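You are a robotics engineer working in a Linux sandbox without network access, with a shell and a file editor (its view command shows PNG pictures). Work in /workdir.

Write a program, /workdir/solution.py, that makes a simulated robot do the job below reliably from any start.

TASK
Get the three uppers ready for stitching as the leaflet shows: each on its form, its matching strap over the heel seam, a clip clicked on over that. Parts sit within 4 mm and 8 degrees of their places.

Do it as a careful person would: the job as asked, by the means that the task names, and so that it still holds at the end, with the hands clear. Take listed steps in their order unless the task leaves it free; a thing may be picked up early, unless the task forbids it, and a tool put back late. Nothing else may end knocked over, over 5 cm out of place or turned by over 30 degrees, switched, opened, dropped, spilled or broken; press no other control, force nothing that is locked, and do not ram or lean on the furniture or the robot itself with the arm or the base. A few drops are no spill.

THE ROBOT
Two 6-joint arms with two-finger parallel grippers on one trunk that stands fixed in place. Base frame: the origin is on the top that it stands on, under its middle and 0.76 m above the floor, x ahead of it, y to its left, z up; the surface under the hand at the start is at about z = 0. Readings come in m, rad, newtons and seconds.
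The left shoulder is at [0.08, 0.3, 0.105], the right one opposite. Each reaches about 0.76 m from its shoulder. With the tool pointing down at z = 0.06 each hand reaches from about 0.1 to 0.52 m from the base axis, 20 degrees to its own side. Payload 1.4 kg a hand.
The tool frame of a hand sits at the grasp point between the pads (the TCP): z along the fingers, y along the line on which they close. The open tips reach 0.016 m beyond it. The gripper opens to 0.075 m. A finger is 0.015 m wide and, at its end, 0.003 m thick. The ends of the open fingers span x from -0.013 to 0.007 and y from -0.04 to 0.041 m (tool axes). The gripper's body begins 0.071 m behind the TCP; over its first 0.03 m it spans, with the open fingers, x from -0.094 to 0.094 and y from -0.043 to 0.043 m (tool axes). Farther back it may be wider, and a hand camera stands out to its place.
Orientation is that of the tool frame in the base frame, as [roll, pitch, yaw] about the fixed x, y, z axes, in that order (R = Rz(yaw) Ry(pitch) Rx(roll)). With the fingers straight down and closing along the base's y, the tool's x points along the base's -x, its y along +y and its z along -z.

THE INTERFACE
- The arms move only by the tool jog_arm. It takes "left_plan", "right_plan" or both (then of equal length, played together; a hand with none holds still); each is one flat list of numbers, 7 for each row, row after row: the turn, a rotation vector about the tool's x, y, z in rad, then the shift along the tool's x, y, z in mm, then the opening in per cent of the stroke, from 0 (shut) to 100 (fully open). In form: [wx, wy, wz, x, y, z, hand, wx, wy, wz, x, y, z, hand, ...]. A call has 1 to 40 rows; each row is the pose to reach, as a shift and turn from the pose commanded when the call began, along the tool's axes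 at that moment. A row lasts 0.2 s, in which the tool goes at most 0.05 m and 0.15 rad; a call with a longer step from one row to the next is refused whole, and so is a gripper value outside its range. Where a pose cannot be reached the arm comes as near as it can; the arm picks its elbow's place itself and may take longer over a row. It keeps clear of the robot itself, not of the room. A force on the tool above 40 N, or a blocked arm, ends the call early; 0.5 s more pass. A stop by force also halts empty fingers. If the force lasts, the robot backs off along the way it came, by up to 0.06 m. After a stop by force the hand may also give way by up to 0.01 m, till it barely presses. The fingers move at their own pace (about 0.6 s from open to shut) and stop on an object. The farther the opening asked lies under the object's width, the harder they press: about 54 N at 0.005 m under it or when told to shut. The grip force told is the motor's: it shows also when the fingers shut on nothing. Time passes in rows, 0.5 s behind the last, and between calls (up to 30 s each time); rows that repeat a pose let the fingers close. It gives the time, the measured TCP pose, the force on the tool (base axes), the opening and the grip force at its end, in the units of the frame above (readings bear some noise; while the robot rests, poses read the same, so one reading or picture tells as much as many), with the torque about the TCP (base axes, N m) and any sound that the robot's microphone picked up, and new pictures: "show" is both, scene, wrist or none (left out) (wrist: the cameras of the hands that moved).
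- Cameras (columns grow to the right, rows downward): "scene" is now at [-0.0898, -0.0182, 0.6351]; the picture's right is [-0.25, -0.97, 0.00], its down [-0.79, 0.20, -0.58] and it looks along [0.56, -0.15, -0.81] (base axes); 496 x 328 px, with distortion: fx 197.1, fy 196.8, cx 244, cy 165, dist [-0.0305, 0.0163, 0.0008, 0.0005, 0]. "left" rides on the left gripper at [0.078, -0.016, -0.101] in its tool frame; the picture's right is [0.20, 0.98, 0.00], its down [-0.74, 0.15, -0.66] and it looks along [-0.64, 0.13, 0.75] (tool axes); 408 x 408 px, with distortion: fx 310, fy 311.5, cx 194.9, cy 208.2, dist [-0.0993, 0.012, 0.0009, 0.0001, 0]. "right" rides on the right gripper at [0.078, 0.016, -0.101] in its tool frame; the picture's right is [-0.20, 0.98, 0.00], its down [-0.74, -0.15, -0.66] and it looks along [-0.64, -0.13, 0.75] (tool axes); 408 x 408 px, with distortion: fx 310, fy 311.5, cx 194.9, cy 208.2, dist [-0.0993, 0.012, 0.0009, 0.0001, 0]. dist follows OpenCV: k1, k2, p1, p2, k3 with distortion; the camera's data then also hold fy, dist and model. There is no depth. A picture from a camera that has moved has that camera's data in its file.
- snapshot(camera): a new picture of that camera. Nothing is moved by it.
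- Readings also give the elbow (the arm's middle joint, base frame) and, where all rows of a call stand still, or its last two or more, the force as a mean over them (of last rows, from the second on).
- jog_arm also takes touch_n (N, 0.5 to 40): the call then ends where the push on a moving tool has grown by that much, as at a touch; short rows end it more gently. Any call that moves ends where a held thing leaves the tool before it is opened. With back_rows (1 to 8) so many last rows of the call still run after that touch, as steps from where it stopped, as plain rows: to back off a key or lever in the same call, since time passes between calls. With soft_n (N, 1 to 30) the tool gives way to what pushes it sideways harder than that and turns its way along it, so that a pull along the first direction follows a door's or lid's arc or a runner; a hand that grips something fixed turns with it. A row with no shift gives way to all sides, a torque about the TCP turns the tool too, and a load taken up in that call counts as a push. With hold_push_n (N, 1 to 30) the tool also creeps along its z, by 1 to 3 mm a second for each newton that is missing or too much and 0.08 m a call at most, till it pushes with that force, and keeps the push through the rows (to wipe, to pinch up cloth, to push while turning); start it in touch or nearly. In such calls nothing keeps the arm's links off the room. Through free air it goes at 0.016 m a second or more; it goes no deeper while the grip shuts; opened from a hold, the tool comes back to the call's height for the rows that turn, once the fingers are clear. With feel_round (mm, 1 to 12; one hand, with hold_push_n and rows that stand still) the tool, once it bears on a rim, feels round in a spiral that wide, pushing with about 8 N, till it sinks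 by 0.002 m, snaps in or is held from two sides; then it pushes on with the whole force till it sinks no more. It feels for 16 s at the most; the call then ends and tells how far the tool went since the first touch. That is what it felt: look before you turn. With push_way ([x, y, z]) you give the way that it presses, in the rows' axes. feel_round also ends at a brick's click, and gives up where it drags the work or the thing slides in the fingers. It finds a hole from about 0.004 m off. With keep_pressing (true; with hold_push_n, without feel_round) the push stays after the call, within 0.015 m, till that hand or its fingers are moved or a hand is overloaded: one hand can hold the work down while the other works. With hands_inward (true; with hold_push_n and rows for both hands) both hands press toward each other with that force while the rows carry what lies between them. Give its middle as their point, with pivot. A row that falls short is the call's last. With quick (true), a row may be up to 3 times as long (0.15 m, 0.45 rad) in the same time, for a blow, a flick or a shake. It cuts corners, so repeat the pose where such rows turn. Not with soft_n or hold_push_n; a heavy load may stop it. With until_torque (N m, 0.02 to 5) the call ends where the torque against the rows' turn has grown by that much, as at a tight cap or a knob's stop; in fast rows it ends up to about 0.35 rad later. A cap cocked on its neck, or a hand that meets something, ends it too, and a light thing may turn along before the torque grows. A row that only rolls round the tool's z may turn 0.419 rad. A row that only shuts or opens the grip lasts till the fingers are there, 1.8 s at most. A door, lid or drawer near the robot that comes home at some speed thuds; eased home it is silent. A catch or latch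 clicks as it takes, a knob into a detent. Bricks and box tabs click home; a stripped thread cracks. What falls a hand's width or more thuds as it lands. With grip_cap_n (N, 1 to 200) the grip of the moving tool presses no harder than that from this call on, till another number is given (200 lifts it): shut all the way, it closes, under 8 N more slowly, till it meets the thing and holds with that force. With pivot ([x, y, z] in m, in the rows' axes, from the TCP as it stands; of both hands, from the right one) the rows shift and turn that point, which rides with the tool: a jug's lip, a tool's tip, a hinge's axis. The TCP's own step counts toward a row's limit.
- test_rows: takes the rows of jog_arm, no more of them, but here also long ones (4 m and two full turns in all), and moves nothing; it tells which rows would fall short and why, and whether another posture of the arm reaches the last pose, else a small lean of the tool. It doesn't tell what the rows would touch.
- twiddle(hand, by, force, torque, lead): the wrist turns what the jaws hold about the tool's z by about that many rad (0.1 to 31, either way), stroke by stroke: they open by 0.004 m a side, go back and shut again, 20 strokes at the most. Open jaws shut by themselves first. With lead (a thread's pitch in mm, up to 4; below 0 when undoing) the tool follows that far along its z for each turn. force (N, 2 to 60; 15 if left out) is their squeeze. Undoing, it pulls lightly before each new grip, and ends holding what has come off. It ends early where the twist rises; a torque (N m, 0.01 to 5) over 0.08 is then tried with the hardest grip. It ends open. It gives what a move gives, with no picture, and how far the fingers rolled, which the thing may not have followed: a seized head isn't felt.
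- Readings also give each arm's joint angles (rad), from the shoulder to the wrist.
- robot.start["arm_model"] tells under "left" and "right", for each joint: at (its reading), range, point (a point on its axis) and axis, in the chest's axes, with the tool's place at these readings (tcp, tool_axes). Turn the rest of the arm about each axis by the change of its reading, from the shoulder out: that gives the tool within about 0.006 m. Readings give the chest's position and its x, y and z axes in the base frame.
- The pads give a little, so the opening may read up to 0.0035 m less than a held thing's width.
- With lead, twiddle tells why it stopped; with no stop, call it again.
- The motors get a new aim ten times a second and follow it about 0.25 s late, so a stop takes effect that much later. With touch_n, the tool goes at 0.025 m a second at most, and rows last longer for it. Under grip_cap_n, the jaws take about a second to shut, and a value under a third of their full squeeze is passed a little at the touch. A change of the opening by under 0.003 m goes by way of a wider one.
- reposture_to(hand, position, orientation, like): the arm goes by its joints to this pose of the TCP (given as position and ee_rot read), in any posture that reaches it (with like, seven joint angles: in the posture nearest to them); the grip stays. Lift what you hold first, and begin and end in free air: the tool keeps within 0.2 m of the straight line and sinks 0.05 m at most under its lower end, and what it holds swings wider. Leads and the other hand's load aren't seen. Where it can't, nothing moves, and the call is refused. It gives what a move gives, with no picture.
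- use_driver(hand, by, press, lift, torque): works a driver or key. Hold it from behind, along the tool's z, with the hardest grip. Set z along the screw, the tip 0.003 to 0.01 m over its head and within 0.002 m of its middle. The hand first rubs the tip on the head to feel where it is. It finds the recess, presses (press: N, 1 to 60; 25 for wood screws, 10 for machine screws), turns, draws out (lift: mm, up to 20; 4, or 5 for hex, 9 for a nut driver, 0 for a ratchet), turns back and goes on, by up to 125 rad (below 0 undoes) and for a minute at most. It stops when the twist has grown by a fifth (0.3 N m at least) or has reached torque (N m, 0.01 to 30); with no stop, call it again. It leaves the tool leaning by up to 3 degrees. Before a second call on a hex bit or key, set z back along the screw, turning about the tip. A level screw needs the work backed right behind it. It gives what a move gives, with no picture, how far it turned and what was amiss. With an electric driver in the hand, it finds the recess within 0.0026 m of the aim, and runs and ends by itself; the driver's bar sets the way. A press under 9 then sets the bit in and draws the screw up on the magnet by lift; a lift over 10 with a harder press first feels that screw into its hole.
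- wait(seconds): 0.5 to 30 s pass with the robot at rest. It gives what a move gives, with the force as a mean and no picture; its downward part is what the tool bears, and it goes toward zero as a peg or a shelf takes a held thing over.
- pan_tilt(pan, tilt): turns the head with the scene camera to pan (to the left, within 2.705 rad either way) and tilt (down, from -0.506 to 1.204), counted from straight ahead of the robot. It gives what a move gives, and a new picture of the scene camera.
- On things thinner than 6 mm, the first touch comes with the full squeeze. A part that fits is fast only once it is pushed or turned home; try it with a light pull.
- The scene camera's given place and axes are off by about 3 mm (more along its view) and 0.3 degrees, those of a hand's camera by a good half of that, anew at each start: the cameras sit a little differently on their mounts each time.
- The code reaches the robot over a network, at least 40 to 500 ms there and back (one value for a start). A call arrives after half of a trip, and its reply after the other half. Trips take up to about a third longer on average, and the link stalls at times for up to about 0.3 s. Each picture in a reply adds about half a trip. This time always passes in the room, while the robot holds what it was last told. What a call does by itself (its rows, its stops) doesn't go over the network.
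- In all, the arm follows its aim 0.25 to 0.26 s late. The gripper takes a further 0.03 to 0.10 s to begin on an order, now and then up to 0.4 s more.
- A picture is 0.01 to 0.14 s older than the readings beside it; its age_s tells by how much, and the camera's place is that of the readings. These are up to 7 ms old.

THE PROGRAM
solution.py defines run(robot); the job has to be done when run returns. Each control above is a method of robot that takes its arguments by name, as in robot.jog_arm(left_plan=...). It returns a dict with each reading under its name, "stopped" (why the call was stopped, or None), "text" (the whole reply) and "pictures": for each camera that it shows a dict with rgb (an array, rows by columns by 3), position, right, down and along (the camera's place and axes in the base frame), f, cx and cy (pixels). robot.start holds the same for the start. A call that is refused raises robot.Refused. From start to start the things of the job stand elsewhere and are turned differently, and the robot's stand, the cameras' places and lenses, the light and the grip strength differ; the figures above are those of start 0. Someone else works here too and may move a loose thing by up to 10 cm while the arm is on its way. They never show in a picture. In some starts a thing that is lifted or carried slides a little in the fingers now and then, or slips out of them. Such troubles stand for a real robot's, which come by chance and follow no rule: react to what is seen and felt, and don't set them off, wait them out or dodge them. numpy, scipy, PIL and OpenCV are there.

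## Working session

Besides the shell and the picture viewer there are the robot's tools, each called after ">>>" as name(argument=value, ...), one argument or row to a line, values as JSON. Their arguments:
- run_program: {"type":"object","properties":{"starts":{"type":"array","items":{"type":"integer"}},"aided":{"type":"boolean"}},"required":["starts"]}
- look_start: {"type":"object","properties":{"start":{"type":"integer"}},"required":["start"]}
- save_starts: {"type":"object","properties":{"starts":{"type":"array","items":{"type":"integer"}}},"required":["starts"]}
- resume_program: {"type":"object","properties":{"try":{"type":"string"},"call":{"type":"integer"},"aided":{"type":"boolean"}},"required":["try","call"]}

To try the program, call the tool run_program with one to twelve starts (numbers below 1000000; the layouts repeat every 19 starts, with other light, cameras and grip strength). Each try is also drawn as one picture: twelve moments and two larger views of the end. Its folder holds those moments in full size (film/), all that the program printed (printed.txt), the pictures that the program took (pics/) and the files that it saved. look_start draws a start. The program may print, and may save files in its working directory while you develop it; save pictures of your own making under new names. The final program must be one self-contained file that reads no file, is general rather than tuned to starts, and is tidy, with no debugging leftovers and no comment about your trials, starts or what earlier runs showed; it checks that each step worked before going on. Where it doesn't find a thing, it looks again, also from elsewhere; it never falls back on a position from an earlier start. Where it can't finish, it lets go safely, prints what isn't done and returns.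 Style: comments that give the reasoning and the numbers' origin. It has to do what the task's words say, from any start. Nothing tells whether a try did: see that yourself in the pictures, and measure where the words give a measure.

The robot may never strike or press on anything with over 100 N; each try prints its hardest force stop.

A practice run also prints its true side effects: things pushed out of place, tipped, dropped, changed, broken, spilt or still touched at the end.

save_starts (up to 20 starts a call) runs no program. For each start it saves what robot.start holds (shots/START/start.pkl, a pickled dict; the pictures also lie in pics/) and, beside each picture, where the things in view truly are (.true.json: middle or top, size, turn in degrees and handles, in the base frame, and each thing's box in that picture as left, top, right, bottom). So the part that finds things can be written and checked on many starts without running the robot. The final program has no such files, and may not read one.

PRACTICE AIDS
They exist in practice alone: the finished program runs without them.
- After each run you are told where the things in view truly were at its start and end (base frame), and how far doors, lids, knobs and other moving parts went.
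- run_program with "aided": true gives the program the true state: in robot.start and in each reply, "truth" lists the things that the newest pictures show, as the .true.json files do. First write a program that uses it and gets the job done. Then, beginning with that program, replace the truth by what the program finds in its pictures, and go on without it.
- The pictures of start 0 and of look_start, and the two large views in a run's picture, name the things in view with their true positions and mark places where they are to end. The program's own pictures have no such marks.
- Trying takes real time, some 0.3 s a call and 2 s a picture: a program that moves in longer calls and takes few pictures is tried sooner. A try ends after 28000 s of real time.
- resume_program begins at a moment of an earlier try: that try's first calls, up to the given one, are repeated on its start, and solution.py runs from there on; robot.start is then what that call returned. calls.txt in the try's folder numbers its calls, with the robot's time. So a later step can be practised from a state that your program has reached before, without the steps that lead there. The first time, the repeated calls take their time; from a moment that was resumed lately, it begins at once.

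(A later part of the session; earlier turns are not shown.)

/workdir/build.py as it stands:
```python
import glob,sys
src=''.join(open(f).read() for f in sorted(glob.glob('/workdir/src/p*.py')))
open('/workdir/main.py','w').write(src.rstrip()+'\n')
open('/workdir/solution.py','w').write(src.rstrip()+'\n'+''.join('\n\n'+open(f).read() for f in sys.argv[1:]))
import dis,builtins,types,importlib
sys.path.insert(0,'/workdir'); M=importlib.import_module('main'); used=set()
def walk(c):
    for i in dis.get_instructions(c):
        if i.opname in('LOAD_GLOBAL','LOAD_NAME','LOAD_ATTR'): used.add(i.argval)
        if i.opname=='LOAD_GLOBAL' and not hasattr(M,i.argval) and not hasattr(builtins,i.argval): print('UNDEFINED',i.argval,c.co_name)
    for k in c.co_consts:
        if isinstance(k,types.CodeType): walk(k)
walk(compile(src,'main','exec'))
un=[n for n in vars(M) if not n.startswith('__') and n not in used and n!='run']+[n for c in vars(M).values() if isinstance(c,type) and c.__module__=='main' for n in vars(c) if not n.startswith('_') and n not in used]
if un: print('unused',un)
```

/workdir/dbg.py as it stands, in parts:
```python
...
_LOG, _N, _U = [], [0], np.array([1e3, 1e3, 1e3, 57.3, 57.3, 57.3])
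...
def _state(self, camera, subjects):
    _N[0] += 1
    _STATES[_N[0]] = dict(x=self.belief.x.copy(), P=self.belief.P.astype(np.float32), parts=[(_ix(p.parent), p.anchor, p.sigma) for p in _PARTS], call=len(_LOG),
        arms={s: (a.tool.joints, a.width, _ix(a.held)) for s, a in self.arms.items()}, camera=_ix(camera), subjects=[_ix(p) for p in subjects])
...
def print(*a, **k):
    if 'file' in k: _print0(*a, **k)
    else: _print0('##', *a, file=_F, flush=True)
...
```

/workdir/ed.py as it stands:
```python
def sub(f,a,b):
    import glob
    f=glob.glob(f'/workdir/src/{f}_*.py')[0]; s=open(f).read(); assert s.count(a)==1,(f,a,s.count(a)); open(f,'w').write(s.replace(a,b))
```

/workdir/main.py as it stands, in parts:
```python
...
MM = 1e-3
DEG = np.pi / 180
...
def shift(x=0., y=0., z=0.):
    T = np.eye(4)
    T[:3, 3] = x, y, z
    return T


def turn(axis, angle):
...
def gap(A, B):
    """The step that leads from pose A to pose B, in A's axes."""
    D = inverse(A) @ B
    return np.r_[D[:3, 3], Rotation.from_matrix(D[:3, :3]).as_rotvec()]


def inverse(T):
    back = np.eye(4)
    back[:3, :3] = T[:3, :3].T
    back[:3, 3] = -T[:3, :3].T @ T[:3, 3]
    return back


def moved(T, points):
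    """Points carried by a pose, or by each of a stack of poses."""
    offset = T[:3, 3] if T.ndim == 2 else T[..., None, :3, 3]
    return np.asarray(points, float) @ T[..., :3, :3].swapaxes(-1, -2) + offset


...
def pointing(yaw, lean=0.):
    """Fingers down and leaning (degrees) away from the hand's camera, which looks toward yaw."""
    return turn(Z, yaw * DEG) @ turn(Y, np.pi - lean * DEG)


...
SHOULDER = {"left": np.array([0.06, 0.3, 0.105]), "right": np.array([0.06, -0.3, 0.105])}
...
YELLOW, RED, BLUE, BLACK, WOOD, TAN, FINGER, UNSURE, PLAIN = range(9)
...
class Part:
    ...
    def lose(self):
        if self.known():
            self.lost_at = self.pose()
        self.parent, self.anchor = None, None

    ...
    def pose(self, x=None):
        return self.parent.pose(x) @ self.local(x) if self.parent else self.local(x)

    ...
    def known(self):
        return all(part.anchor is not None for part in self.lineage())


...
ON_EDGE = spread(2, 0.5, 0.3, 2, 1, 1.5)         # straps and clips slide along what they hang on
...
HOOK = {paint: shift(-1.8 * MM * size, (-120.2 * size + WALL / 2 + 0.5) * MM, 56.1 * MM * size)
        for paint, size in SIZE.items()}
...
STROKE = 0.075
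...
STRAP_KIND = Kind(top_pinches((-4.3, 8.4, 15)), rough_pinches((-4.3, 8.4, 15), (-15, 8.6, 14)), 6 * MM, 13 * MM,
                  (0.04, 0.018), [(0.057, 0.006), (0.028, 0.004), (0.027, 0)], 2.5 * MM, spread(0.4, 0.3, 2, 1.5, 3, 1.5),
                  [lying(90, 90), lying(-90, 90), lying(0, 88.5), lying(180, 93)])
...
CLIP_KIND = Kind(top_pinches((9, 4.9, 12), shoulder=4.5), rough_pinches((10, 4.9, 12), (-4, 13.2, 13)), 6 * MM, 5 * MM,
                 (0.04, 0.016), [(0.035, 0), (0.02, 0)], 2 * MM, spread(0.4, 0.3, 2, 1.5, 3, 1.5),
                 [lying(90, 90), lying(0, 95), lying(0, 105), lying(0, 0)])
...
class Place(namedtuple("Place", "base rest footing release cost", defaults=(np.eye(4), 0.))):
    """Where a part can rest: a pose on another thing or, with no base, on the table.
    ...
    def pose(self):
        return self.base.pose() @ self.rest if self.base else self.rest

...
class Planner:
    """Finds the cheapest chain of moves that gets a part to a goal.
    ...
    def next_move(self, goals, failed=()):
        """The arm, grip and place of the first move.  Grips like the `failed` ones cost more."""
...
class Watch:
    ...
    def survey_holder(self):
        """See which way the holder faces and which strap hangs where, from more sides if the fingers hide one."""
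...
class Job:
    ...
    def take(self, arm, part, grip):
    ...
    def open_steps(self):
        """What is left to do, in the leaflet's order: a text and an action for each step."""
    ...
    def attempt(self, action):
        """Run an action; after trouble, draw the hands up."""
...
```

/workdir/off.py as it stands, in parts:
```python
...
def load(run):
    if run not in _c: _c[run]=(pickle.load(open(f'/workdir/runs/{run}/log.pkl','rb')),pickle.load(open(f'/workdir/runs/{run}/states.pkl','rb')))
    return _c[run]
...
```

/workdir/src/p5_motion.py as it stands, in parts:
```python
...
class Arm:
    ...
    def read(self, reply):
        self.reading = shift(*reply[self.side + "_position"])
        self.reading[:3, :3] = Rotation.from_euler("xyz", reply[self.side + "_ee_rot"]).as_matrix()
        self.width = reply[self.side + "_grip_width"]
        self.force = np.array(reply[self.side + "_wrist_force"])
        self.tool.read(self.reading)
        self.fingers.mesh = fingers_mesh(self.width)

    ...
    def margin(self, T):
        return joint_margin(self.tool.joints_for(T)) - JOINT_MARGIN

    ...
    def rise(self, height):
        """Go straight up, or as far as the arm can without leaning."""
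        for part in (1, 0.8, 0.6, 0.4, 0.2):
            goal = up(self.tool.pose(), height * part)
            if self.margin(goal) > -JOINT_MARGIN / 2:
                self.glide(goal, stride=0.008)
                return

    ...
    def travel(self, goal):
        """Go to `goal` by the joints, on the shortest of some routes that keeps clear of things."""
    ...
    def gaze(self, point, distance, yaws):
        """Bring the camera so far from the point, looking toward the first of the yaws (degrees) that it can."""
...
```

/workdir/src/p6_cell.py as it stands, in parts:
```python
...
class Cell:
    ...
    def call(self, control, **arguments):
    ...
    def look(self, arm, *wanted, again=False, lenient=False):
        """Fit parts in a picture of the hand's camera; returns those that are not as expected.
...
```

View /workdir/v/a.png

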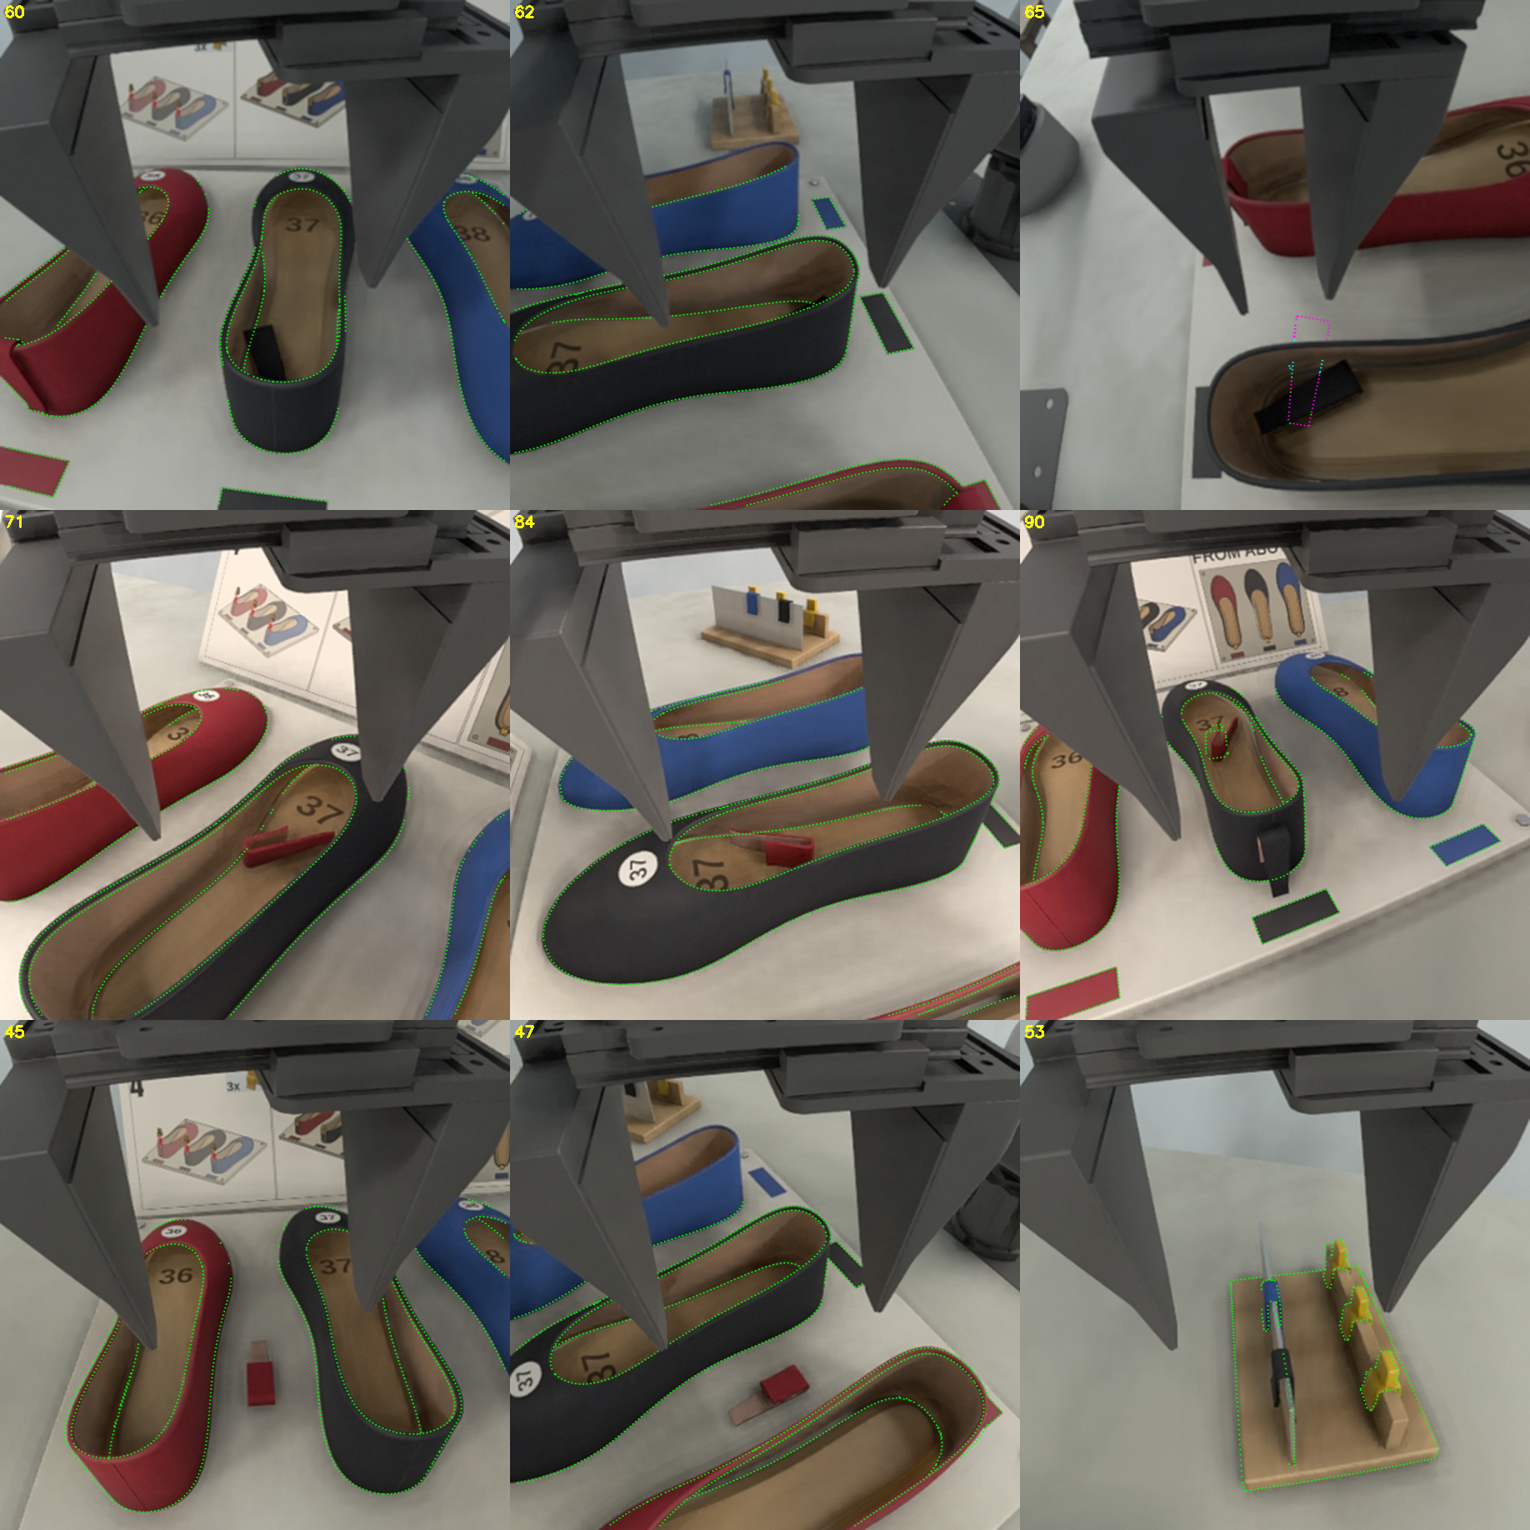

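```bash
cd /workdir && grep -h "## calls" runs/017*/trace.txt; python3 -c "
import json; d=json.load(open('shots/0/pics/000_scene.true.json')) if 0 else json.load(open(__import__('glob').glob('shots/0/pics/*scene*.true.json')[0])); print([k for k in d]); print([t for t in d['things'] if 'clip' in t['name'] or 'red folded' in t['name']][:2])"
python3 - <<'EOF'
from ed import sub
sub('p1','from collections import Counter, namedtuple\n','from collections import Counter, namedtuple\n')
sub('p5','''    def gaze(self, point, distance, yaws):
        """Bring the camera so far from the point, looking toward the first of the yaws (degrees) that it can."""
''','''    def gaze(self, point, distance, yaws, lean=10):
        """Bring the camera so far from the point, looking toward the first of the yaws (degrees) that it can.

        At a lean of -20 degrees it looks about straight down."""
''')
sub('p5','''        for back, yaw, lean in itertools.product((0, 0.03, 0.06), yaws, (10, 0, 20, -10, 30)):
            # The point then shows a little below the picture's middle, clear of the open fingers.
            T = shift(*point) @ pointing(yaw, lean) @ shift(0.01, 0, 0.12 - distance - back)
''','''        for mores, back, yaw in itertools.product([(0, -10, 10), (-20, 20, 30)], (0, 0.03, 0.06), yaws):
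          for more in mores:
            # The point then shows a little below the picture's middle, clear of the open fingers.
            T = shift(*point) @ pointing(yaw, lean + more) @ shift(0.01, 0, 0.12 - distance - back)
''')
EOF
cat > collect.py <<'EOF'
# ---- development only: lets small parts go on the way and takes pictures of where they land
_RNG = np.random.default_rng(int(_tm.time() * 1e3) % 2**31)
_SAMPLES = []
def _things(): return _LOG[-1][2].get('truth') or []
def _shot(cell, arm, part):
    cell.look(arm); _state(cell, arm.camera, [part]); t = _things()
    return _N[0], [x for x in (t['things'] if isinstance(t, dict) else t) if part.name.split()[-1] in x['name'] and (part.kind is CLIP_KIND or part.name.split()[0] in x['name'])]
def _collect(self):
    cell, arm, tries = self.cell, self.cell.arms['right'], 0
    for text, action in iter(lambda: next(self.open_steps(), None), None):
        tries += 1
        if 'strap' in text or tries > 20: break
        self.attempt(action)
    self.watch.survey_holder(); seen = []
    for part, paint in zip([*cell.straps.values(), *cell.clips], [*cell.uppers] * 2):
        try:
            upper = cell.uppers[paint]; hook = upper.pose() @ HOOK[paint]
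            _, grip, _ = Planner(cell, part).next_move([Place(cell.uppers[BLACK], HOOK[BLACK] @ turn(Z, w), ON_EDGE) for w in (0, np.pi)])
            self.take(arm, part, grip)
            for _ in range(200):
                u = _RNG.random(); x, y = _RNG.uniform(-0.12, 0.2), _RNG.uniform(-0.165, -0.02) if u < 0.5 else _RNG.uniform(-0.175, -0.125)
                p = moved(cell.board.pose(), (x, y, 0)) if u < 0.88 else moved(cell.holder.pose(), (*_RNG.uniform(-0.06, 0.06, 2), 0))
                z = 0.125 if part.kind is STRAP_KIND else 0.105
                A, B = [shift(p[0], p[1] + d, z) @ pointing(_yaw, 8) @ inverse(pointing(0, 8)) @ pointing(0, 8) for _yaw in [np.arctan2(*(p - SHOULDER['right'])[1::-1]) / DEG * 0.5] for d in (-0.06, 0.04)]
                if min(arm.margin(A), arm.margin(B)) > 0 and np.linalg.norm((p - SHOULDER['right'])[:2]) > 0.115 and all(np.linalg.norm(p[:2] - q[:2]) > 0.07 for q in seen): break
            arm.travel(A); v = _RNG.choice([0.1, 0.2, 0.3]); n = int(0.1 / v / 0.2) + 1
            way = gap(arm.tool.pose(), B); rows = [[*way[3:] * min(k / n, 1), *way[:3] / MM * min(k / n, 1), 0 if k < max(n // 2, 1) else 100 * grip.opening / STROKE] for k in range(1, n + 3)]
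            arm.held = None; arm.opening = grip.opening; cell.call('jog_arm', right_plan=[float(a) for r in rows for a in r]); part.lose()
            radial = lambda q: np.arctan2(*(q - SHOULDER['right'])[1::-1]) / DEG
            views = []; near = lambda ts, q: min((t for t in ts if all(np.linalg.norm(np.array(t['centre']) - s) > .004 for s in seen + [c.pose()[:3, 3] for c in cell.clips if c.known()])), key=lambda t: np.linalg.norm(t['centre'] - q), default=None)
            if arm.gaze(p, 0.3, radial(p) + np.array([90, -90, 60, -60, 0]), -15): views.append(_shot(cell, arm, part))
            t = views and near(views[0][1], p); q = np.array(t['centre']) if t else p + [0, 0, 0.02]; aim = q + _RNG.normal(0, 0.005, 3)
            for yaws, lean in [((90, -90, 60, -60, 0), -20), ((100, 80, 60), 5), ((0, 20, -20), 5), ((-100, -80, -60), 5)]:
                if arm.gaze(aim, 0.21, radial(aim) + np.array(yaws), lean): views.append(_shot(cell, arm, part))
            t = near([x for _, ts in views for x in ts], q)
            if t: seen.append(np.array(t['centre']))
            _SAMPLES.append(dict(part=part.name, index=cell.things.index(part), drop=p, speed=v, truth=t, views=[n for n, _ in views], aim=aim)); print('SAMPLE', part.name, p * 1e3, t)
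        except Trouble as e:
            print('Trouble:', e); arm.held = None; part.lose(); arm.grip(STROKE); arm.rise(0.05)
    _pk.dump(_SAMPLES, open('samples.pkl', 'wb'))
Job.work = _collect
Job.finish = lambda self: None
EOF
python3 build.py dbg.py collect.py
```

```text
## calls 447 cpu 155 time 636.6
## calls 501 cpu 182 time 780.0
## calls 320 cpu 395 time 697.2
## calls 443 cpu 177 time 670.8
['time_s', 'things']
[{'name': 'red folded strap', 'centre': [0.25, -0.627, 0.043], 'size': [0.015, 0.011, 0.046], 'yaw': -94.0, 'tilt': 0, 'foot_top_z': [0.02, 0.066], 'box': [368, 147, 377, 156]}, {'name': 'binding clip', 'centre': [0.207, -0.53, 0.04], 'size': [0.013, 0.017, 0.031], 'yaw': -94.0, 'tilt': 0, 'foot_top_z': [0.024, 0.055], 'box': [353, 163, 359, 170]}]
unused ['poses', 'shifts']
```

>>> run_program(
  starts=[0,5],
  aided=true,
)

```text
start 0: the program ran to its end; ended at 539 s after 281 calls; force stops 0; side effects: none; picture: runs/019_start0/film.png
truly, at the start (base frame, m): red moulded upper middle [0.389, -0.581, 0.027], turned -158.0 degrees; red folded strap middle [0.25, -0.627, 0.043], turned -94.0 degrees; black moulded upper middle [0.319, 0.006, 0.028], turned -88.0 degrees; black folded strap middle [0.257, -0.534, 0.043], turned -94.0 degrees; blue moulded upper middle [0.364, 0.168, 0.029], turned -85.0 degrees; blue folded strap middle [0.253, -0.581, 0.043], turned -94.0 degrees; binding clip middle [0.207, -0.53, 0.04], turned -94.0 degrees; binding clip middle [0.204, -0.577, 0.04], turned -94.0 degrees; binding clip middle [0.2, -0.624, 0.04], turned -94.0 degrees; gel heel pad middle [0.375, 0.47, 0.018], turned -90.0 degrees; leaflet middle [0.598, -0.216, 0.135], turned -88.0 degrees; white bow middle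 [0.45, 0.475, 0.005], turned -82.0 degrees; parts rest middle [0.3, 0.512, 0.008], turned -90.0 degrees; right insole middle [0.295, 0.55, 0.017], turned -90.0 degrees; strap holder middle [0.228, -0.579, 0.032], turned -94.0 degrees; right cup sole middle [0.3, 0.647, 0.007], turned -88.0 degrees
truly, at the end (base frame, m): red moulded upper middle [0.342, -0.115, 0.039], turned -90.0 degrees; black moulded upper middle [0.345, -0.229, 0.04], turned -90.0 degrees; black folded strap middle [0.297, -0.428, 0.005], turned 0.0 degrees; blue moulded upper middle [0.347, -0.344, 0.041], turned -90.0 degrees; binding clip middle [0.028, -0.152, 0.007], turned -82.0 degrees; binding clip middle [0.332, -0.235, 0.034], turned -119.0 degrees; binding clip middle [0.142, -0.204, 0.007], turned 159.0 degrees; forefoot cushion middle [0.313, 0.47, 0.017], turned -90.0 degrees; steel shank middle [0.24, 0.47, 0.017], turned -90.0 degrees; gel heel pad middle [0.375, 0.47, 0.018], turned -90.0 degrees; parts rest middle [0.3, 0.512, 0.008], turned -90.0 degrees; white bow middle [0.45, 0.475, 0.005], turned -82.0 degrees; strap holder middle [0.228, -0.579, 0.032], turned -94.0 degrees; leaflet middle [0.598, -0.216, 0.135], turned -88.0 degrees
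Trouble: jog_arm was refused: row 1 steps farther than a row can; noth

start 5: the program ran to its end; ended at 881 s after 349 calls; force stops 0; side effects: none; picture: runs/019_start5/film.png
truly, at the start (base frame, m): red moulded upper middle [0.403, -0.593, 0.027], turned -163.0 degrees; red folded strap middle [0.159, -0.568, 0.043], turned -118.0 degrees; black moulded upper middle [0.303, 0.012, 0.028], turned -91.0 degrees; black folded strap middle [0.202, -0.485, 0.043], turned -118.0 degrees; blue moulded upper middle [0.346, 0.17, 0.029], turned -77.0 degrees; blue folded strap middle [0.18, -0.527, 0.043], turned -118.0 degrees; binding clip middle [0.158, -0.462, 0.04], turned -118.0 degrees; binding clip middle [0.136, -0.504, 0.04], turned -118.0 degrees; binding clip middle [0.114, -0.545, 0.04], turned -118.0 degrees; gel heel pad middle [0.375, 0.47, 0.018], turned -90.0 degrees; leaflet middle [0.595, -0.201, 0.135], turned -89.0 degrees; white bow middle [0.45, 0.475, 0.005], turned -82.0 degrees; parts rest middle [0.3, 0.512, 0.008], turned -90.0 degrees; right insole middle [0.295, 0.55, 0.017], turned -90.0 degrees; strap holder middle [0.158, -0.515, 0.032], turned -118.0 degrees
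truly, at the end (base frame, m): red moulded upper middle [0.342, -0.114, 0.039], turned -90.0 degrees; red folded strap middle [0.081, -0.522, 0.012], turned -102.0 degrees; black moulded upper middle [0.345, -0.229, 0.04], turned -90.0 degrees; black folded strap middle [0.214, -0.345, 0.017], turned -8.0 degrees; blue moulded upper middle [0.348, -0.345, 0.041], turned -90.0 degrees; blue folded strap middle [0.2, -0.214, 0.017], turned 15.0 degrees; binding clip middle [0.204, -0.155, 0.028], turned 25.0 degrees; binding clip middle [0.27, -0.236, 0.034], turned 15.0 degrees; gel heel pad middle [0.375, 0.47, 0.018], turned -90.0 degrees; parts rest middle [0.3, 0.512, 0.008], turned -90.0 degrees; white bow middle [0.45, 0.475, 0.005], turned -82.0 degrees; leaflet middle [0.595, -0.201, 0.135], turned -89.0 degrees; strap holder middle [0.158, -0.515, 0.032], turned -118.0 degrees
blue upper is not where it was.
```

```bash
cd /workdir; grep -h "SAMPLE\|Trouble\|## calls" runs/019*/trace.txt | sed "s/'size.*'yaw'/yaw/; s/'box.*//; s/{'name': '[a-z ]*',//" | cut -c1-170; grep -n -B12 -A3 "blue upper is not" runs/019_start5/trace.txt | cut -c1-200
```

```text
## SAMPLE red strap [ 232.2 -605.    -0.2]  'centre': [0.229, -0.611, 0.017], yaw: -7.0, 'tilt': 93, 'foot_top_z': [0.011, 0.024]}
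## SAMPLE black strap [ 303.5 -388.8    0.1]  'centre': [0.297, -0.428, 0.005], yaw: 0.0, 'tilt': 93, 'foot_top_z': [-0.001, 0.012]}
## SAMPLE blue strap [ 238.  -530.3   -0.1]  'centre': [0.234, -0.56, 0.017], yaw: 5.0, 'tilt': 93, 'foot_top_z': [0.011, 0.024]}
## SAMPLE clip [ 185.8 -163.9    0.3]  'centre': [0.028, -0.152, 0.007], yaw: -82.0, 'tilt': 90, 'foot_top_z': [0.0, 0.013]}
## SAMPLE clip [ 320.7 -156.3   -0. ]  'centre': [0.332, -0.235, 0.034], yaw: -119.0, 'tilt': 90, 'foot_top_z': [0.027, 0.04]}
## Trouble: jog_arm was refused: row 1 steps farther than a row can; nothing moved
## calls 280 cpu 169 time 538.6
## Trouble: the blue upper is not where it was.
## SAMPLE red strap [ 111.6 -513.5   -0.4]  'centre': [0.081, -0.522, 0.012], yaw: -103.0, 'tilt': 112, 'foot_top_z': [-0.002, 0.026]}
## SAMPLE black strap [ 207.6 -344.6    0.2]  'centre': [0.214, -0.345, 0.017], yaw: -8.0, 'tilt': 93, 'foot_top_z': [0.011, 0.024]}
## SAMPLE blue strap [ 207.8 -229.     0.2]  'centre': [0.2, -0.214, 0.017], yaw: 15.0, 'tilt': 93, 'foot_top_z': [0.011, 0.024]}
## SAMPLE clip [ 202.9 -131.3    0.2]  'centre': [0.204, -0.155, 0.028], yaw: 25.0, 'tilt': 0, 'foot_top_z': [0.012, 0.043]}
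## SAMPLE clip [ 275.  -309.8    0.1]  'centre': [0.286, -0.329, 0.04], yaw: -3.0, 'tilt': 15, 'foot_top_z': [0.023, 0.058]}
## SAMPLE clip [ 282.9 -181.7    0. ]  'centre': [0.27, -0.236, 0.034], yaw: 15.0, 'tilt': 106, 'foot_top_z': [0.021, 0.046]}
## calls 349 cpu 301 time 880.7
64-c53 t164 r n16 [ 216.1 -217.7  118.7] F [0.3 0.  0.4] w74.6
65-  fit20 c54 black upper:287/293 board:200/206 fingers:121/122 cam [ 0.1  0.9  0.8  0.  -0.1  0.1]
66-## inspect black upper [-0.8  2.   0.   0.   0.   0. ]
67-## take blue upper right h22 from None [352.4 162.8  -0.   -0.    0.  -75.7]
68-c55 t173 r n20 [318.5 154.2  92.5] F [-0.7 -1.3  0.3] w74.6
69-  fit21 c56 blue upper:222/251 board:0/0 fingers:172/172 cam [-0.6 -0.6  2.1  0.2 -0.1  0.2]
70-c57 t177 r n3 [312.5 155.4  60.5] F [1.3 2.  0.8] w74.6
71-c58 t178 r n1 [312.8 156.2  60.3] F [-0.3 -0.6  0.3] w74.6
72-c59 t180 r n1 [313.1 158.2  65.4] F [2.3 5.  1.9] w74.6
73-  fit22 c60 blue upper:3/302 board:0/0 fingers:166/172 cam [ 0.7 -0.7 -1.  -0.   0.1 -0. ]
74-  fit23 c60 board:0/0 fingers:166/172 cam [0. 0. 0. 0. 0. 0.]
75-  search24 c60 blue upper False 23s 5/192 5/178 6/204 5/201 4/193 2/119 18/157 17/153 10/136 17/140
76:## Trouble: the blue upper is not where it was.
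77-c61 t207 r n5 [312.6 158.6  93.4] F [ 0.  -3.5 -0.9] w74.6
78-c62 t215 r n30 [ 290.1 -514.4  178.2] F [-0.2  1.2 -1.2] w74.6
79-c63 t216 r n4 [ 253.4 -529.9  170.8] F [ 0.7 -1.   1.8] w74.6
```

```bash
cd /workdir && python3 - <<'EOF'
s=open('collect.py').read()
s=s.replace("pointing(_yaw, 8) @ inverse(pointing(0, 8)) @ pointing(0, 8) for _yaw in [np.arctan2(*(p - SHOULDER['right'])[1::-1]) / DEG * 0.5]","pointing(_yaw, 8) for _yaw in [_RNG.choice([-90, -90, 90, -70, 70, -45, 0])]")
s=s.replace("_RNG.choice([0.1, 0.2, 0.3])","_RNG.choice([0.07, 0.12, 0.2])")
open('collect.py','w').write(s)
EOF
python3 build.py dbg.py collect.py
```

```text
unused ['poses', 'shifts']
```

>>> run_program(
  starts=[1,2,6,8,9,10,13,14,16,18],
  aided=true,
)

```text
start 1: the program ran to its end; ended at 666 s after 294 calls; force stops 0; side effects: none; picture: runs/020_start1/film.png
truly, at the start (base frame, m): red moulded upper middle [0.467, -0.684, 0.027], turned 173.0 degrees; black moulded upper middle [0.351, -0.07, 0.028], turned -89.0 degrees; black folded strap middle [0.249, -0.622, 0.043], turned -55.0 degrees; blue moulded upper middle [0.195, 0.117, 0.029], turned 61.0 degrees; blue folded strap middle [0.276, -0.66, 0.043], turned -55.0 degrees; binding clip middle [0.208, -0.651, 0.04], turned -55.0 degrees; binding clip middle [0.235, -0.689, 0.04], turned -55.0 degrees; binding clip middle [0.262, -0.728, 0.04], turned -55.0 degrees; gel heel pad middle [0.375, 0.37, 0.018], turned -90.0 degrees; white bow middle [0.45, 0.375, 0.005], turned -82.0 degrees; forefoot cushion middle [0.313, 0.37, 0.017], turned -90.0 degrees; parts rest middle [0.3, 0.412, 0.008], turned -90.0 degrees; leaflet middle [0.593, -0.297, 0.135], turned -89.0 degrees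; steel shank middle [0.24, 0.37, 0.017], turned -90.0 degrees; right insole middle [0.295, 0.45, 0.017], turned -90.0 degrees; low heel middle [0.458, 0.547, 0.007], turned -86.0 degrees
truly, at the end (base frame, m): red moulded upper middle [0.341, -0.216, 0.039], turned -90.0 degrees; red folded strap middle [0.319, -0.334, 0.032], turned 86.0 degrees; black moulded upper middle [0.344, -0.331, 0.04], turned -90.0 degrees; black folded strap middle [0.225, -0.292, 0.017], turned 179.0 degrees; blue moulded upper middle [0.348, -0.446, 0.041], turned -90.0 degrees; blue folded strap middle [0.225, -0.532, 0.005], turned 111.0 degrees; binding clip middle [0.208, -0.239, 0.028], turned -71.0 degrees; binding clip middle [0.033, -0.435, 0.007], turned -179.0 degrees; binding clip middle [0.211, -0.428, 0.019], turned -117.0 degrees; right insole middle [0.295, 0.45, 0.017], turned -90.0 degrees; parts rest middle [0.3, 0.412, 0.008], turned -90.0 degrees; forefoot cushion middle [0.313, 0.37, 0.017], turned -90.0 degrees; gel heel pad middle [0.375, 0.37, 0.018], turned -90.0 degrees; white bow middle [0.45, 0.375, 0.005], turned -82.0 degrees; low heel middle [0.458, 0.547, 0.007], turned -86.0 degrees; strap holder middle [0.255, -0.675, 0.032], turned -55.0 degrees

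start 2: the program ran to its end; ended at 588 s after 313 calls; force stops 0; side effects: none; picture: runs/020_start2/film.png
truly, at the start (base frame, m): red moulded upper middle [0.405, -0.665, 0.027], turned -177.0 degrees; black moulded upper middle [0.313, -0.087, 0.028], turned -87.0 degrees; blue moulded upper middle [0.298, 0.133, 0.029], turned -148.0 degrees; binding clip middle [0.217, -0.646, 0.04], turned -61.0 degrees; binding clip middle [0.24, -0.687, 0.04], turned -61.0 degrees; binding clip middle [0.262, -0.729, 0.04], turned -61.0 degrees; gel heel pad middle [0.375, 0.37, 0.018], turned -90.0 degrees; white bow middle [0.45, 0.375, 0.005], turned -82.0 degrees; forefoot cushion middle [0.313, 0.37, 0.017], turned -90.0 degrees; parts rest middle [0.3, 0.412, 0.008], turned -90.0 degrees; leaflet middle [0.594, -0.36, 0.135], turned -88.0 degrees; steel shank middle [0.24, 0.37, 0.017], turned -90.0 degrees; right insole middle [0.295, 0.45, 0.017], turned -90.0 degrees; low heel middle [0.458, 0.547, 0.007], turned -86.0 degrees; right cup sole middle [0.3, 0.547, 0.007], turned -88.0 degrees; strap holder middle [0.262, -0.675, 0.032], turned -61.0 degrees
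truly, at the end (base frame, m): red moulded upper middle [0.342, -0.216, 0.039], turned -90.0 degrees; red folded strap middle [0.23, -0.37, 0.017], turned -76.0 degrees; black moulded upper middle [0.344, -0.33, 0.04], turned -90.0 degrees; black folded strap middle [0.193, -0.529, 0.005], turned -44.0 degrees; blue moulded upper middle [0.349, -0.445, 0.041], turned -90.0 degrees; blue folded strap middle [0.209, -0.355, 0.018], turned -53.0 degrees; binding clip middle [0.147, -0.229, 0.007], turned 94.0 degrees; binding clip middle [0.228, -0.334, 0.067], turned -90.0 degrees; binding clip middle [0.168, -0.494, 0.016], turned 139.0 degrees; right insole middle [0.295, 0.45, 0.017], turned -90.0 degrees; parts rest middle [0.3, 0.412, 0.008], turned -90.0 degrees; right cup sole middle [0.3, 0.547, 0.007], turned -88.0 degrees; forefoot cushion middle [0.313, 0.37, 0.017], turned -90.0 degrees; steel shank middle [0.24, 0.37, 0.017], turned -90.0 degrees; gel heel pad middle [0.375, 0.37, 0.018], turned -90.0 degrees; right pink upper middle [0.303, 0.633, 0.022], turned -92.0 degrees
red upper has left the fingers.

start 6: the program ran to its end; ended at 551 s after 286 calls; force stops 0; side effects: none; picture: runs/020_start6/film.png
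truly, at the start (base frame, m): red moulded upper middle [0.477, -0.633, 0.027], turned -174.0 degrees; red folded strap middle [0.309, -0.676, 0.043], turned -82.0 degrees; black moulded upper middle [0.349, -0.042, 0.028], turned -90.0 degrees; black folded strap middle [0.295, -0.583, 0.043], turned -82.0 degrees; blue moulded upper middle [0.223, 0.15, 0.029], turned -129.0 degrees; blue folded strap middle [0.302, -0.629, 0.043], turned -82.0 degrees; binding clip middle [0.246, -0.59, 0.04], turned -82.0 degrees; binding clip middle [0.253, -0.636, 0.04], turned -82.0 degrees; binding clip middle [0.259, -0.683, 0.04], turned -82.0 degrees; gel heel pad middle [0.375, 0.42, 0.018], turned -90.0 degrees; white bow middle [0.45, 0.425, 0.005], turned -82.0 degrees; forefoot cushion middle [0.313, 0.42, 0.017], turned -90.0 degrees; leaflet middle [0.606, -0.266, 0.135], turned -90.0 degrees; parts rest middle [0.3, 0.462, 0.008], turned -90.0 degrees; right insole middle [0.295, 0.5, 0.017], turned -90.0 degrees; right cup sole middle [0.3, 0.597, 0.007], turned -88.0 degrees
truly, at the end (base frame, m): red moulded upper middle [0.341, -0.166, 0.039], turned -90.0 degrees; red folded strap middle [0.316, -0.479, 0.005], turned 94.0 degrees; black moulded upper middle [0.345, -0.28, 0.04], turned -90.0 degrees; black folded strap middle [0.289, -0.217, 0.018], turned -1.0 degrees; blue moulded upper middle [0.349, -0.394, 0.041], turned -90.0 degrees; blue folded strap middle [0.217, -0.287, 0.034], turned -80.0 degrees; binding clip middle [0.288, -0.433, 0.028], turned -90.0 degrees; binding clip middle [0.111, -0.286, 0.007], turned 134.0 degrees; binding clip middle [0.218, -0.424, 0.028], turned -70.0 degrees; forefoot cushion middle [0.313, 0.42, 0.017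], turned -90.0 degrees; parts rest middle [0.3, 0.462, 0.008], turned -90.0 degrees; steel shank middle [0.24, 0.42, 0.017], turned -90.0 degrees; gel heel pad middle [0.375, 0.42, 0.018], turned -90.0 degrees; white bow middle [0.45, 0.425, 0.005], turned -82.0 degrees; strap holder middle [0.277, -0.633, 0.032], turned -82.0 degrees; leaflet middle [0.606, -0.266, 0.135], turned -90.0 degrees

start 8: the program ran to its end; ended at 605 s after 282 calls; force stops 0; side effects: none; picture: runs/020_start8/film.png
truly, at the start (base frame, m): red moulded upper middle [0.422, -0.599, 0.027], turned 172.0 degrees; black moulded upper middle [0.297, -0.03, 0.028], turned -87.0 degrees; black folded strap middle [0.212, -0.542, 0.043], turned -58.0 degrees; blue moulded upper middle [0.269, 0.156, 0.029], turned -44.0 degrees; blue folded strap middle [0.237, -0.582, 0.043], turned -58.0 degrees; binding clip middle [0.17, -0.568, 0.04], turned -58.0 degrees; binding clip middle [0.195, -0.608, 0.04], turned -58.0 degrees; binding clip middle [0.219, -0.648, 0.04], turned -58.0 degrees; gel heel pad middle [0.375, 0.42, 0.018], turned -90.0 degrees; white bow middle [0.45, 0.425, 0.005], turned -82.0 degrees; forefoot cushion middle [0.313, 0.42, 0.017], turned -90.0 degrees; leaflet middle [0.598, -0.236, 0.135], turned -91.0 degrees; parts rest middle [0.3, 0.462, 0.008], turned -90.0 degrees; right insole middle [0.295, 0.5, 0.017], turned -90.0 degrees; right cup sole middle [0.3, 0.597, 0.007], turned -88.0 degrees; strap holder middle [0.216, -0.595, 0.032], turned -58.0 degrees
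truly, at the end (base frame, m): red moulded upper middle [0.341, -0.165, 0.039], turned -90.0 degrees; red folded strap middle [0.274, -0.281, 0.033], turned -5.0 degrees; black moulded upper middle [0.344, -0.281, 0.04], turned -90.0 degrees; blue moulded upper middle [0.347, -0.395, 0.041], turned -90.0 degrees; blue folded strap middle [0.147, -0.239, 0.005], turned 66.0 degrees; binding clip middle [0.092, -0.499, 0.007], turned 29.0 degrees; binding clip middle [0.116, -0.468, 0.007], turned 93.0 degrees; forefoot cushion middle [0.313, 0.42, 0.017], turned -90.0 degrees; parts rest middle [0.3, 0.462, 0.008], turned -90.0 degrees; gel heel pad middle [0.375, 0.42, 0.018], turned -90.0 degrees; strap holder middle [0.216, -0.595, 0.032], turned -58.0 degrees; white bow middle [0.45, 0.425, 0.005], turned -82.0 degrees

start 9: the program ran to its end; ended at 536 s after 272 calls; force stops 0; side effects: none; picture: runs/020_start9/film.png
truly, at the start (base frame, m): red moulded upper middle [0.484, -0.551, 0.027], turned -179.0 degrees; red folded strap middle [0.271, -0.555, 0.043], turned -68.0 degrees; black moulded upper middle [0.336, 0.01, 0.028], turned -86.0 degrees; blue moulded upper middle [0.288, 0.151, 0.029], turned -101.0 degrees; blue folded strap middle [0.254, -0.512, 0.043], turned -68.0 degrees; binding clip middle [0.19, -0.487, 0.04], turned -68.0 degrees; binding clip middle [0.207, -0.53, 0.04], turned -68.0 degrees; binding clip middle [0.225, -0.574, 0.04], turned -68.0 degrees; gel heel pad middle [0.375, 0.47, 0.018], turned -90.0 degrees; white bow middle [0.45, 0.475, 0.005], turned -82.0 degrees; leaflet middle [0.598, -0.194, 0.135], turned -88.0 degrees; parts rest middle [0.3, 0.512, 0.008], turned -90.0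 degrees; strap holder middle [0.23, -0.521, 0.032], turned -68.0 degrees
truly, at the end (base frame, m): red moulded upper middle [0.34, -0.114, 0.039], turned -90.0 degrees; red folded strap middle [0.198, -0.151, 0.017], turned -2.0 degrees; black moulded upper middle [0.344, -0.229, 0.04], turned -90.0 degrees; black folded strap middle [0.19, -0.371, 0.017], turned -1.0 degrees; blue moulded upper middle [0.348, -0.344, 0.041], turned -90.0 degrees; blue folded strap middle [0.242, -0.309, 0.017], turned 92.0 degrees; binding clip middle [0.125, -0.529, 0.007], turned 140.0 degrees; binding clip middle [0.134, -0.57, 0.007], turned -48.0 degrees; binding clip middle [0.246, -0.554, 0.019], turned 139.0 degrees; strap holder middle [0.231, -0.521, 0.032], turned -68.0 degrees; parts rest middle [0.3, 0.512, 0.008], turned -90.0 degrees; white bow middle [0.45, 0.475, 0.005], turned -82.0 degrees

start 10: the program ran to its end; ended at 700 s after 312 calls; force stops 0; side effects: none; picture: runs/020_start10/film.png
truly, at the start (base frame, m): red moulded upper middle [0.337, -0.593, 0.027], turned 159.0 degrees; red folded strap middle [0.164, -0.556, 0.043], turned -111.0 degrees; black moulded upper middle [0.348, 0.025, 0.028], turned -90.0 degrees; black folded strap middle [0.198, -0.468, 0.043], turned -111.0 degrees; blue moulded upper middle [0.329, 0.214, 0.029], turned -62.0 degrees; blue folded strap middle [0.181, -0.512, 0.043], turned -111.0 degrees; binding clip middle [0.152, -0.45, 0.04], turned -111.0 degrees; binding clip middle [0.135, -0.494, 0.04], turned -111.0 degrees; binding clip middle [0.117, -0.538, 0.04], turned -111.0 degrees; leaflet middle [0.592, -0.256, 0.135], turned -89.0 degrees; gel heel pad middle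 [0.375, 0.47, 0.018], turned -90.0 degrees; forefoot cushion middle [0.313, 0.47, 0.017], turned -90.0 degrees; white bow middle [0.45, 0.475, 0.005], turned -82.0 degrees; parts rest middle [0.3, 0.512, 0.008], turned -90.0 degrees; right insole middle [0.295, 0.55, 0.017], turned -90.0 degrees; strap holder middle [0.158, -0.503, 0.032], turned -111.0 degrees
truly, at the end (base frame, m): red moulded upper middle [0.342, -0.115, 0.039], turned -90.0 degrees; red folded strap middle [0.231, -0.29, 0.017], turned 90.0 degrees; black moulded upper middle [0.344, -0.23, 0.04], turned -90.0 degrees; black folded strap middle [0.307, -0.225, 0.047], turned 86.0 degrees; blue moulded upper middle [0.348, -0.345, 0.041], turned -90.0 degrees; blue folded strap middle [0.193, -0.167, 0.017], turned 22.0 degrees; binding clip middle [0.107, -0.339, 0.007], turned -46.0 degrees; binding clip middle [0.005, -0.442, 0.007], turned 91.0 degrees; binding clip middle [0.242, -0.2, 0.019], turned 109.0 degrees; parts rest middle [0.3, 0.512, 0.008], turned -90.0 degrees; white bow middle [0.45, 0.475, 0.005], turned -82.0 degrees; strap holder middle [0.157, -0.503, 0.032], turned -111.0 degrees; leaflet middle [0.592, -0.256, 0.135], turned -89.0 degrees

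start 13: the program ran to its end; ended at 529 s after 291 calls; force stops 0; side effects: none; picture: runs/020_start13/film.png
truly, at the start (base frame, m): red moulded upper middle [0.445, -0.597, 0.027], turned 166.0 degrees; red folded strap middle [0.154, -0.58, 0.043], turned -98.0 degrees; black moulded upper middle [0.361, 0.02, 0.028], turned -90.0 degrees; black folded strap middle [0.166, -0.487, 0.043], turned -98.0 degrees; blue moulded upper middle [0.296, 0.147, 0.029], turned -101.0 degrees; blue folded strap middle [0.16, -0.534, 0.043], turned -98.0 degrees; binding clip middle [0.116, -0.481, 0.04], turned -98.0 degrees; binding clip middle [0.11, -0.527, 0.04], turned -98.0 degrees; binding clip middle [0.104, -0.574, 0.04], turned -98.0 degrees; leaflet middle [0.595, -0.235, 0.135], turned -89.0 degrees; gel heel pad middle [0.375, 0.47, 0.018], turned -90.0 degrees; white bow middle [0.45, 0.475, 0.005], turned -82.0 degrees; parts rest middle [0.3, 0.512, 0.008], turned -90.0 degrees; strap holder middle [0.135, -0.53, 0.032], turned -98.0 degrees
truly, at the end (base frame, m): red moulded upper middle [0.341, -0.115, 0.039], turned -90.0 degrees; red folded strap middle [0.266, -0.496, 0.005], turned -89.0 degrees; black moulded upper middle [0.343, -0.23, 0.04], turned -90.0 degrees; blue moulded upper middle [0.348, -0.345, 0.041], turned -90.0 degrees; binding clip middle [0.221, -0.294, 0.019], turned 76.0 degrees; binding clip middle [0.111, -0.678, 0.007], turned 58.0 degrees; binding clip middle [0.328, -0.174, 0.019], turned 103.0 degrees; gel heel pad middle [0.375, 0.47, 0.018], turned -90.0 degrees; parts rest middle [0.3, 0.512, 0.008], turned -90.0 degrees; white bow middle [0.45, 0.475, 0.005], turned -82.0 degrees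; leaflet middle [0.595, -0.235, 0.135], turned -89.0 degrees; strap holder middle [0.135, -0.53, 0.032], turned -98.0 degrees
red strap has left the fingers

start 14: the program ran to its end; ended at 522 s after 258 calls; force stops 0; side effects: none; picture: runs/020_start14/film.png
truly, at the start (base frame, m): red folded strap middle [0.186, -0.662, 0.043], turned -127.0 degrees; black moulded upper middle [0.199, -0.025, 0.028], turned -74.0 degrees; black folded strap middle [0.243, -0.586, 0.043], turned -127.0 degrees; blue moulded upper middle [0.133, 0.143, 0.029], turned 109.0 degrees; blue folded strap middle [0.214, -0.624, 0.043], turned -127.0 degrees; binding clip middle [0.202, -0.556, 0.04], turned -127.0 degrees; binding clip middle [0.174, -0.594, 0.04], turned -127.0 degrees; binding clip middle [0.146, -0.632, 0.04], turned -127.0 degrees; leaflet middle [0.551, -0.243, 0.135], turned -92.0 degrees; white bow middle [0.4, 0.425, 0.005], turned -82.0 degrees; gel heel pad middle [0.325, 0.42, 0.018], turned -90.0 degrees; forefoot cushion middle [0.263, 0.42, 0.017], turned -90.0 degrees; parts rest middle [0.25, 0.462, 0.008], turned -90.0 degrees; right insole middle [0.245, 0.5, 0.017], turned -90.0 degrees; right cup sole middle [0.25, 0.597, 0.007], turned -88.0 degrees; strap holder middle [0.194, -0.609, 0.032], turned -127.0 degrees
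truly, at the end (base frame, m): red moulded upper middle [0.29, -0.166, 0.039], turned -89.0 degrees; red folded strap middle [0.123, -0.156, 0.005], turned 177.0 degrees; black moulded upper middle [0.293, -0.28, 0.04], turned -90.0 degrees; black folded strap middle [0.131, -0.707, 0.005], turned 90.0 degrees; blue moulded upper middle [0.297, -0.395, 0.041], turned -90.0 degrees; binding clip middle [0.269, -0.336, 0.028], turned 0.0 degrees; gel heel pad middle [0.325, 0.42, 0.018], turned -90.0 degrees; right insole middle [0.245, 0.5, 0.017], turned -90.0 degrees; forefoot cushion middle [0.263, 0.42, 0.017], turned -90.0 degrees; parts rest middle [0.25, 0.462, 0.008], turned -90.0 degrees; white bow middle [0.4, 0.425, 0.005], turned -82.0 degrees; steel shank middle [0.19, 0.42, 0.017], turned -90.0 degrees; leaflet middle [0.551, -0.243, 0.135], turned -92.0 degrees; strap holder middle [0.194, -0.609, 0.032], turned -127.0 degrees
blue strap has left the fingers

start 16: the program ran to its end; ended at 616 s after 294 calls; force stops 0; side effects: none; picture: runs/020_start16/film.png
truly, at the start (base frame, m): red moulded upper middle [0.437, -0.55, 0.027], turned 171.0 degrees; red folded strap middle [0.259, -0.636, 0.043], turned -117.0 degrees; black moulded upper middle [0.28, 0.012, 0.028], turned -88.0 degrees; black folded strap middle [0.301, -0.552, 0.043], turned -117.0 degrees; blue moulded upper middle [0.258, 0.216, 0.029], turned -100.0 degrees; blue folded strap middle [0.28, -0.594, 0.043], turned -117.0 degrees; binding clip middle [0.257, -0.529, 0.04], turned -117.0 degrees; binding clip middle [0.235, -0.571, 0.04], turned -117.0 degrees; binding clip middle [0.214, -0.613, 0.04], turned -117.0 degrees; gel heel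 pad middle [0.375, 0.47, 0.018], turned -90.0 degrees; white bow middle [0.45, 0.475, 0.005], turned -82.0 degrees; leaflet middle [0.606, -0.203, 0.135], turned -90.0 degrees; parts rest middle [0.3, 0.512, 0.008], turned -90.0 degrees; right insole middle [0.295, 0.55, 0.017], turned -90.0 degrees; strap holder middle [0.258, -0.583, 0.032], turned -117.0 degrees; right cup sole middle [0.3, 0.647, 0.007], turned -88.0 degrees
truly, at the end (base frame, m): red moulded upper middle [0.341, -0.115, 0.039], turned -90.0 degrees; red folded strap middle [0.278, -0.34, 0.032], turned -65.0 degrees; black moulded upper middle [0.343, -0.23, 0.04], turned -90.0 degrees; black folded strap middle [0.169, -0.232, 0.007], turned 42.0 degrees; blue moulded upper middle [0.347, -0.344, 0.041], turned -90.0 degrees; blue folded strap middle [0.223, -0.653, 0.016], turned -74.0 degrees; binding clip middle [0.427, -0.745, 0.007], turned 4.0 degrees; binding clip middle [0.293, -0.647, 0.016], turned 0.0 degrees; strap holder middle [0.257, -0.582, 0.032], turned -117.0 degrees; gel heel pad middle [0.375, 0.47, 0.018], turned -90.0 degrees; parts rest middle [0.3, 0.512, 0.008], turned -90.0 degrees; white bow middle [0.45, 0.475, 0.005], turned -82.0 degrees

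start 18: the program ran to its end; ended at 565 s after 280 calls; force stops 0; side effects: none; picture: runs/020_start18/film.png
truly, at the start (base frame, m): red moulded upper middle [0.431, -0.67, 0.027], turned -161.0 degrees; red folded strap middle [0.303, -0.648, 0.043], turned -76.0 degrees; black moulded upper middle [0.286, -0.081, 0.028], turned -87.0 degrees; black folded strap middle [0.28, -0.557, 0.043], turned -76.0 degrees; blue moulded upper middle [0.206, 0.082, 0.029], turned -112.0 degrees; blue folded strap middle [0.291, -0.602, 0.043], turned -76.0 degrees; binding clip middle [0.231, -0.569, 0.04], turned -76.0 degrees; binding clip middle [0.243, -0.615, 0.04], turned -76.0 degrees; binding clip middle [0.254, -0.66, 0.04], turned -76.0 degrees; gel heel pad middle [0.375, 0.37, 0.018], turned -90.0 degrees; white bow middle [0.45, 0.375, 0.005], turned -82.0 degrees; forefoot cushion middle [0.313, 0.37, 0.017], turned -90.0 degrees; parts rest middle [0.3, 0.412, 0.008], turned -90.0 degrees; leaflet middle [0.592, -0.312, 0.135], turned -91.0 degrees; steel shank middle [0.24, 0.37, 0.017], turned -90.0 degrees; right insole middle [0.295, 0.45, 0.017], turned -90.0 degrees
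truly, at the end (base frame, m): red moulded upper middle [0.341, -0.215, 0.039], turned -90.0 degrees; red folded strap middle [0.205, -0.568, 0.016], turned -78.0 degrees; black moulded upper middle [0.344, -0.33, 0.04], turned -90.0 degrees; blue moulded upper middle [0.347, -0.444, 0.041], turned -90.0 degrees; blue folded strap middle [0.195, -0.436, 0.017], turned 22.0 degrees; binding clip middle [0.227, -0.386, 0.028], turned -91.0 degrees; binding clip middle [0.199, -0.278, 0.028], turned 0.0 degrees; binding clip middle [0.275, -0.275, 0.028], turned -45.0 degrees; right insole middle [0.295, 0.45, 0.017], turned -90.0 degrees; parts rest middle [0.3, 0.412, 0.008], turned -90.0 degrees; forefoot cushion middle [0.313, 0.37, 0.017], turned -90.0 degrees; steel shank middle [0.24, 0.37, 0.017], turned -90.0 degrees; gel heel pad middle [0.375, 0.37, 0.018], turned -90.0 degrees; white bow middle [0.45, 0.375, 0.005], turned -82.0 degrees; low heel middle [0.458, 0.547, 0.007], turned -86.0 degrees; leaflet middle [0.592, -0.312, 0.135], turned -91.0 degrees
```

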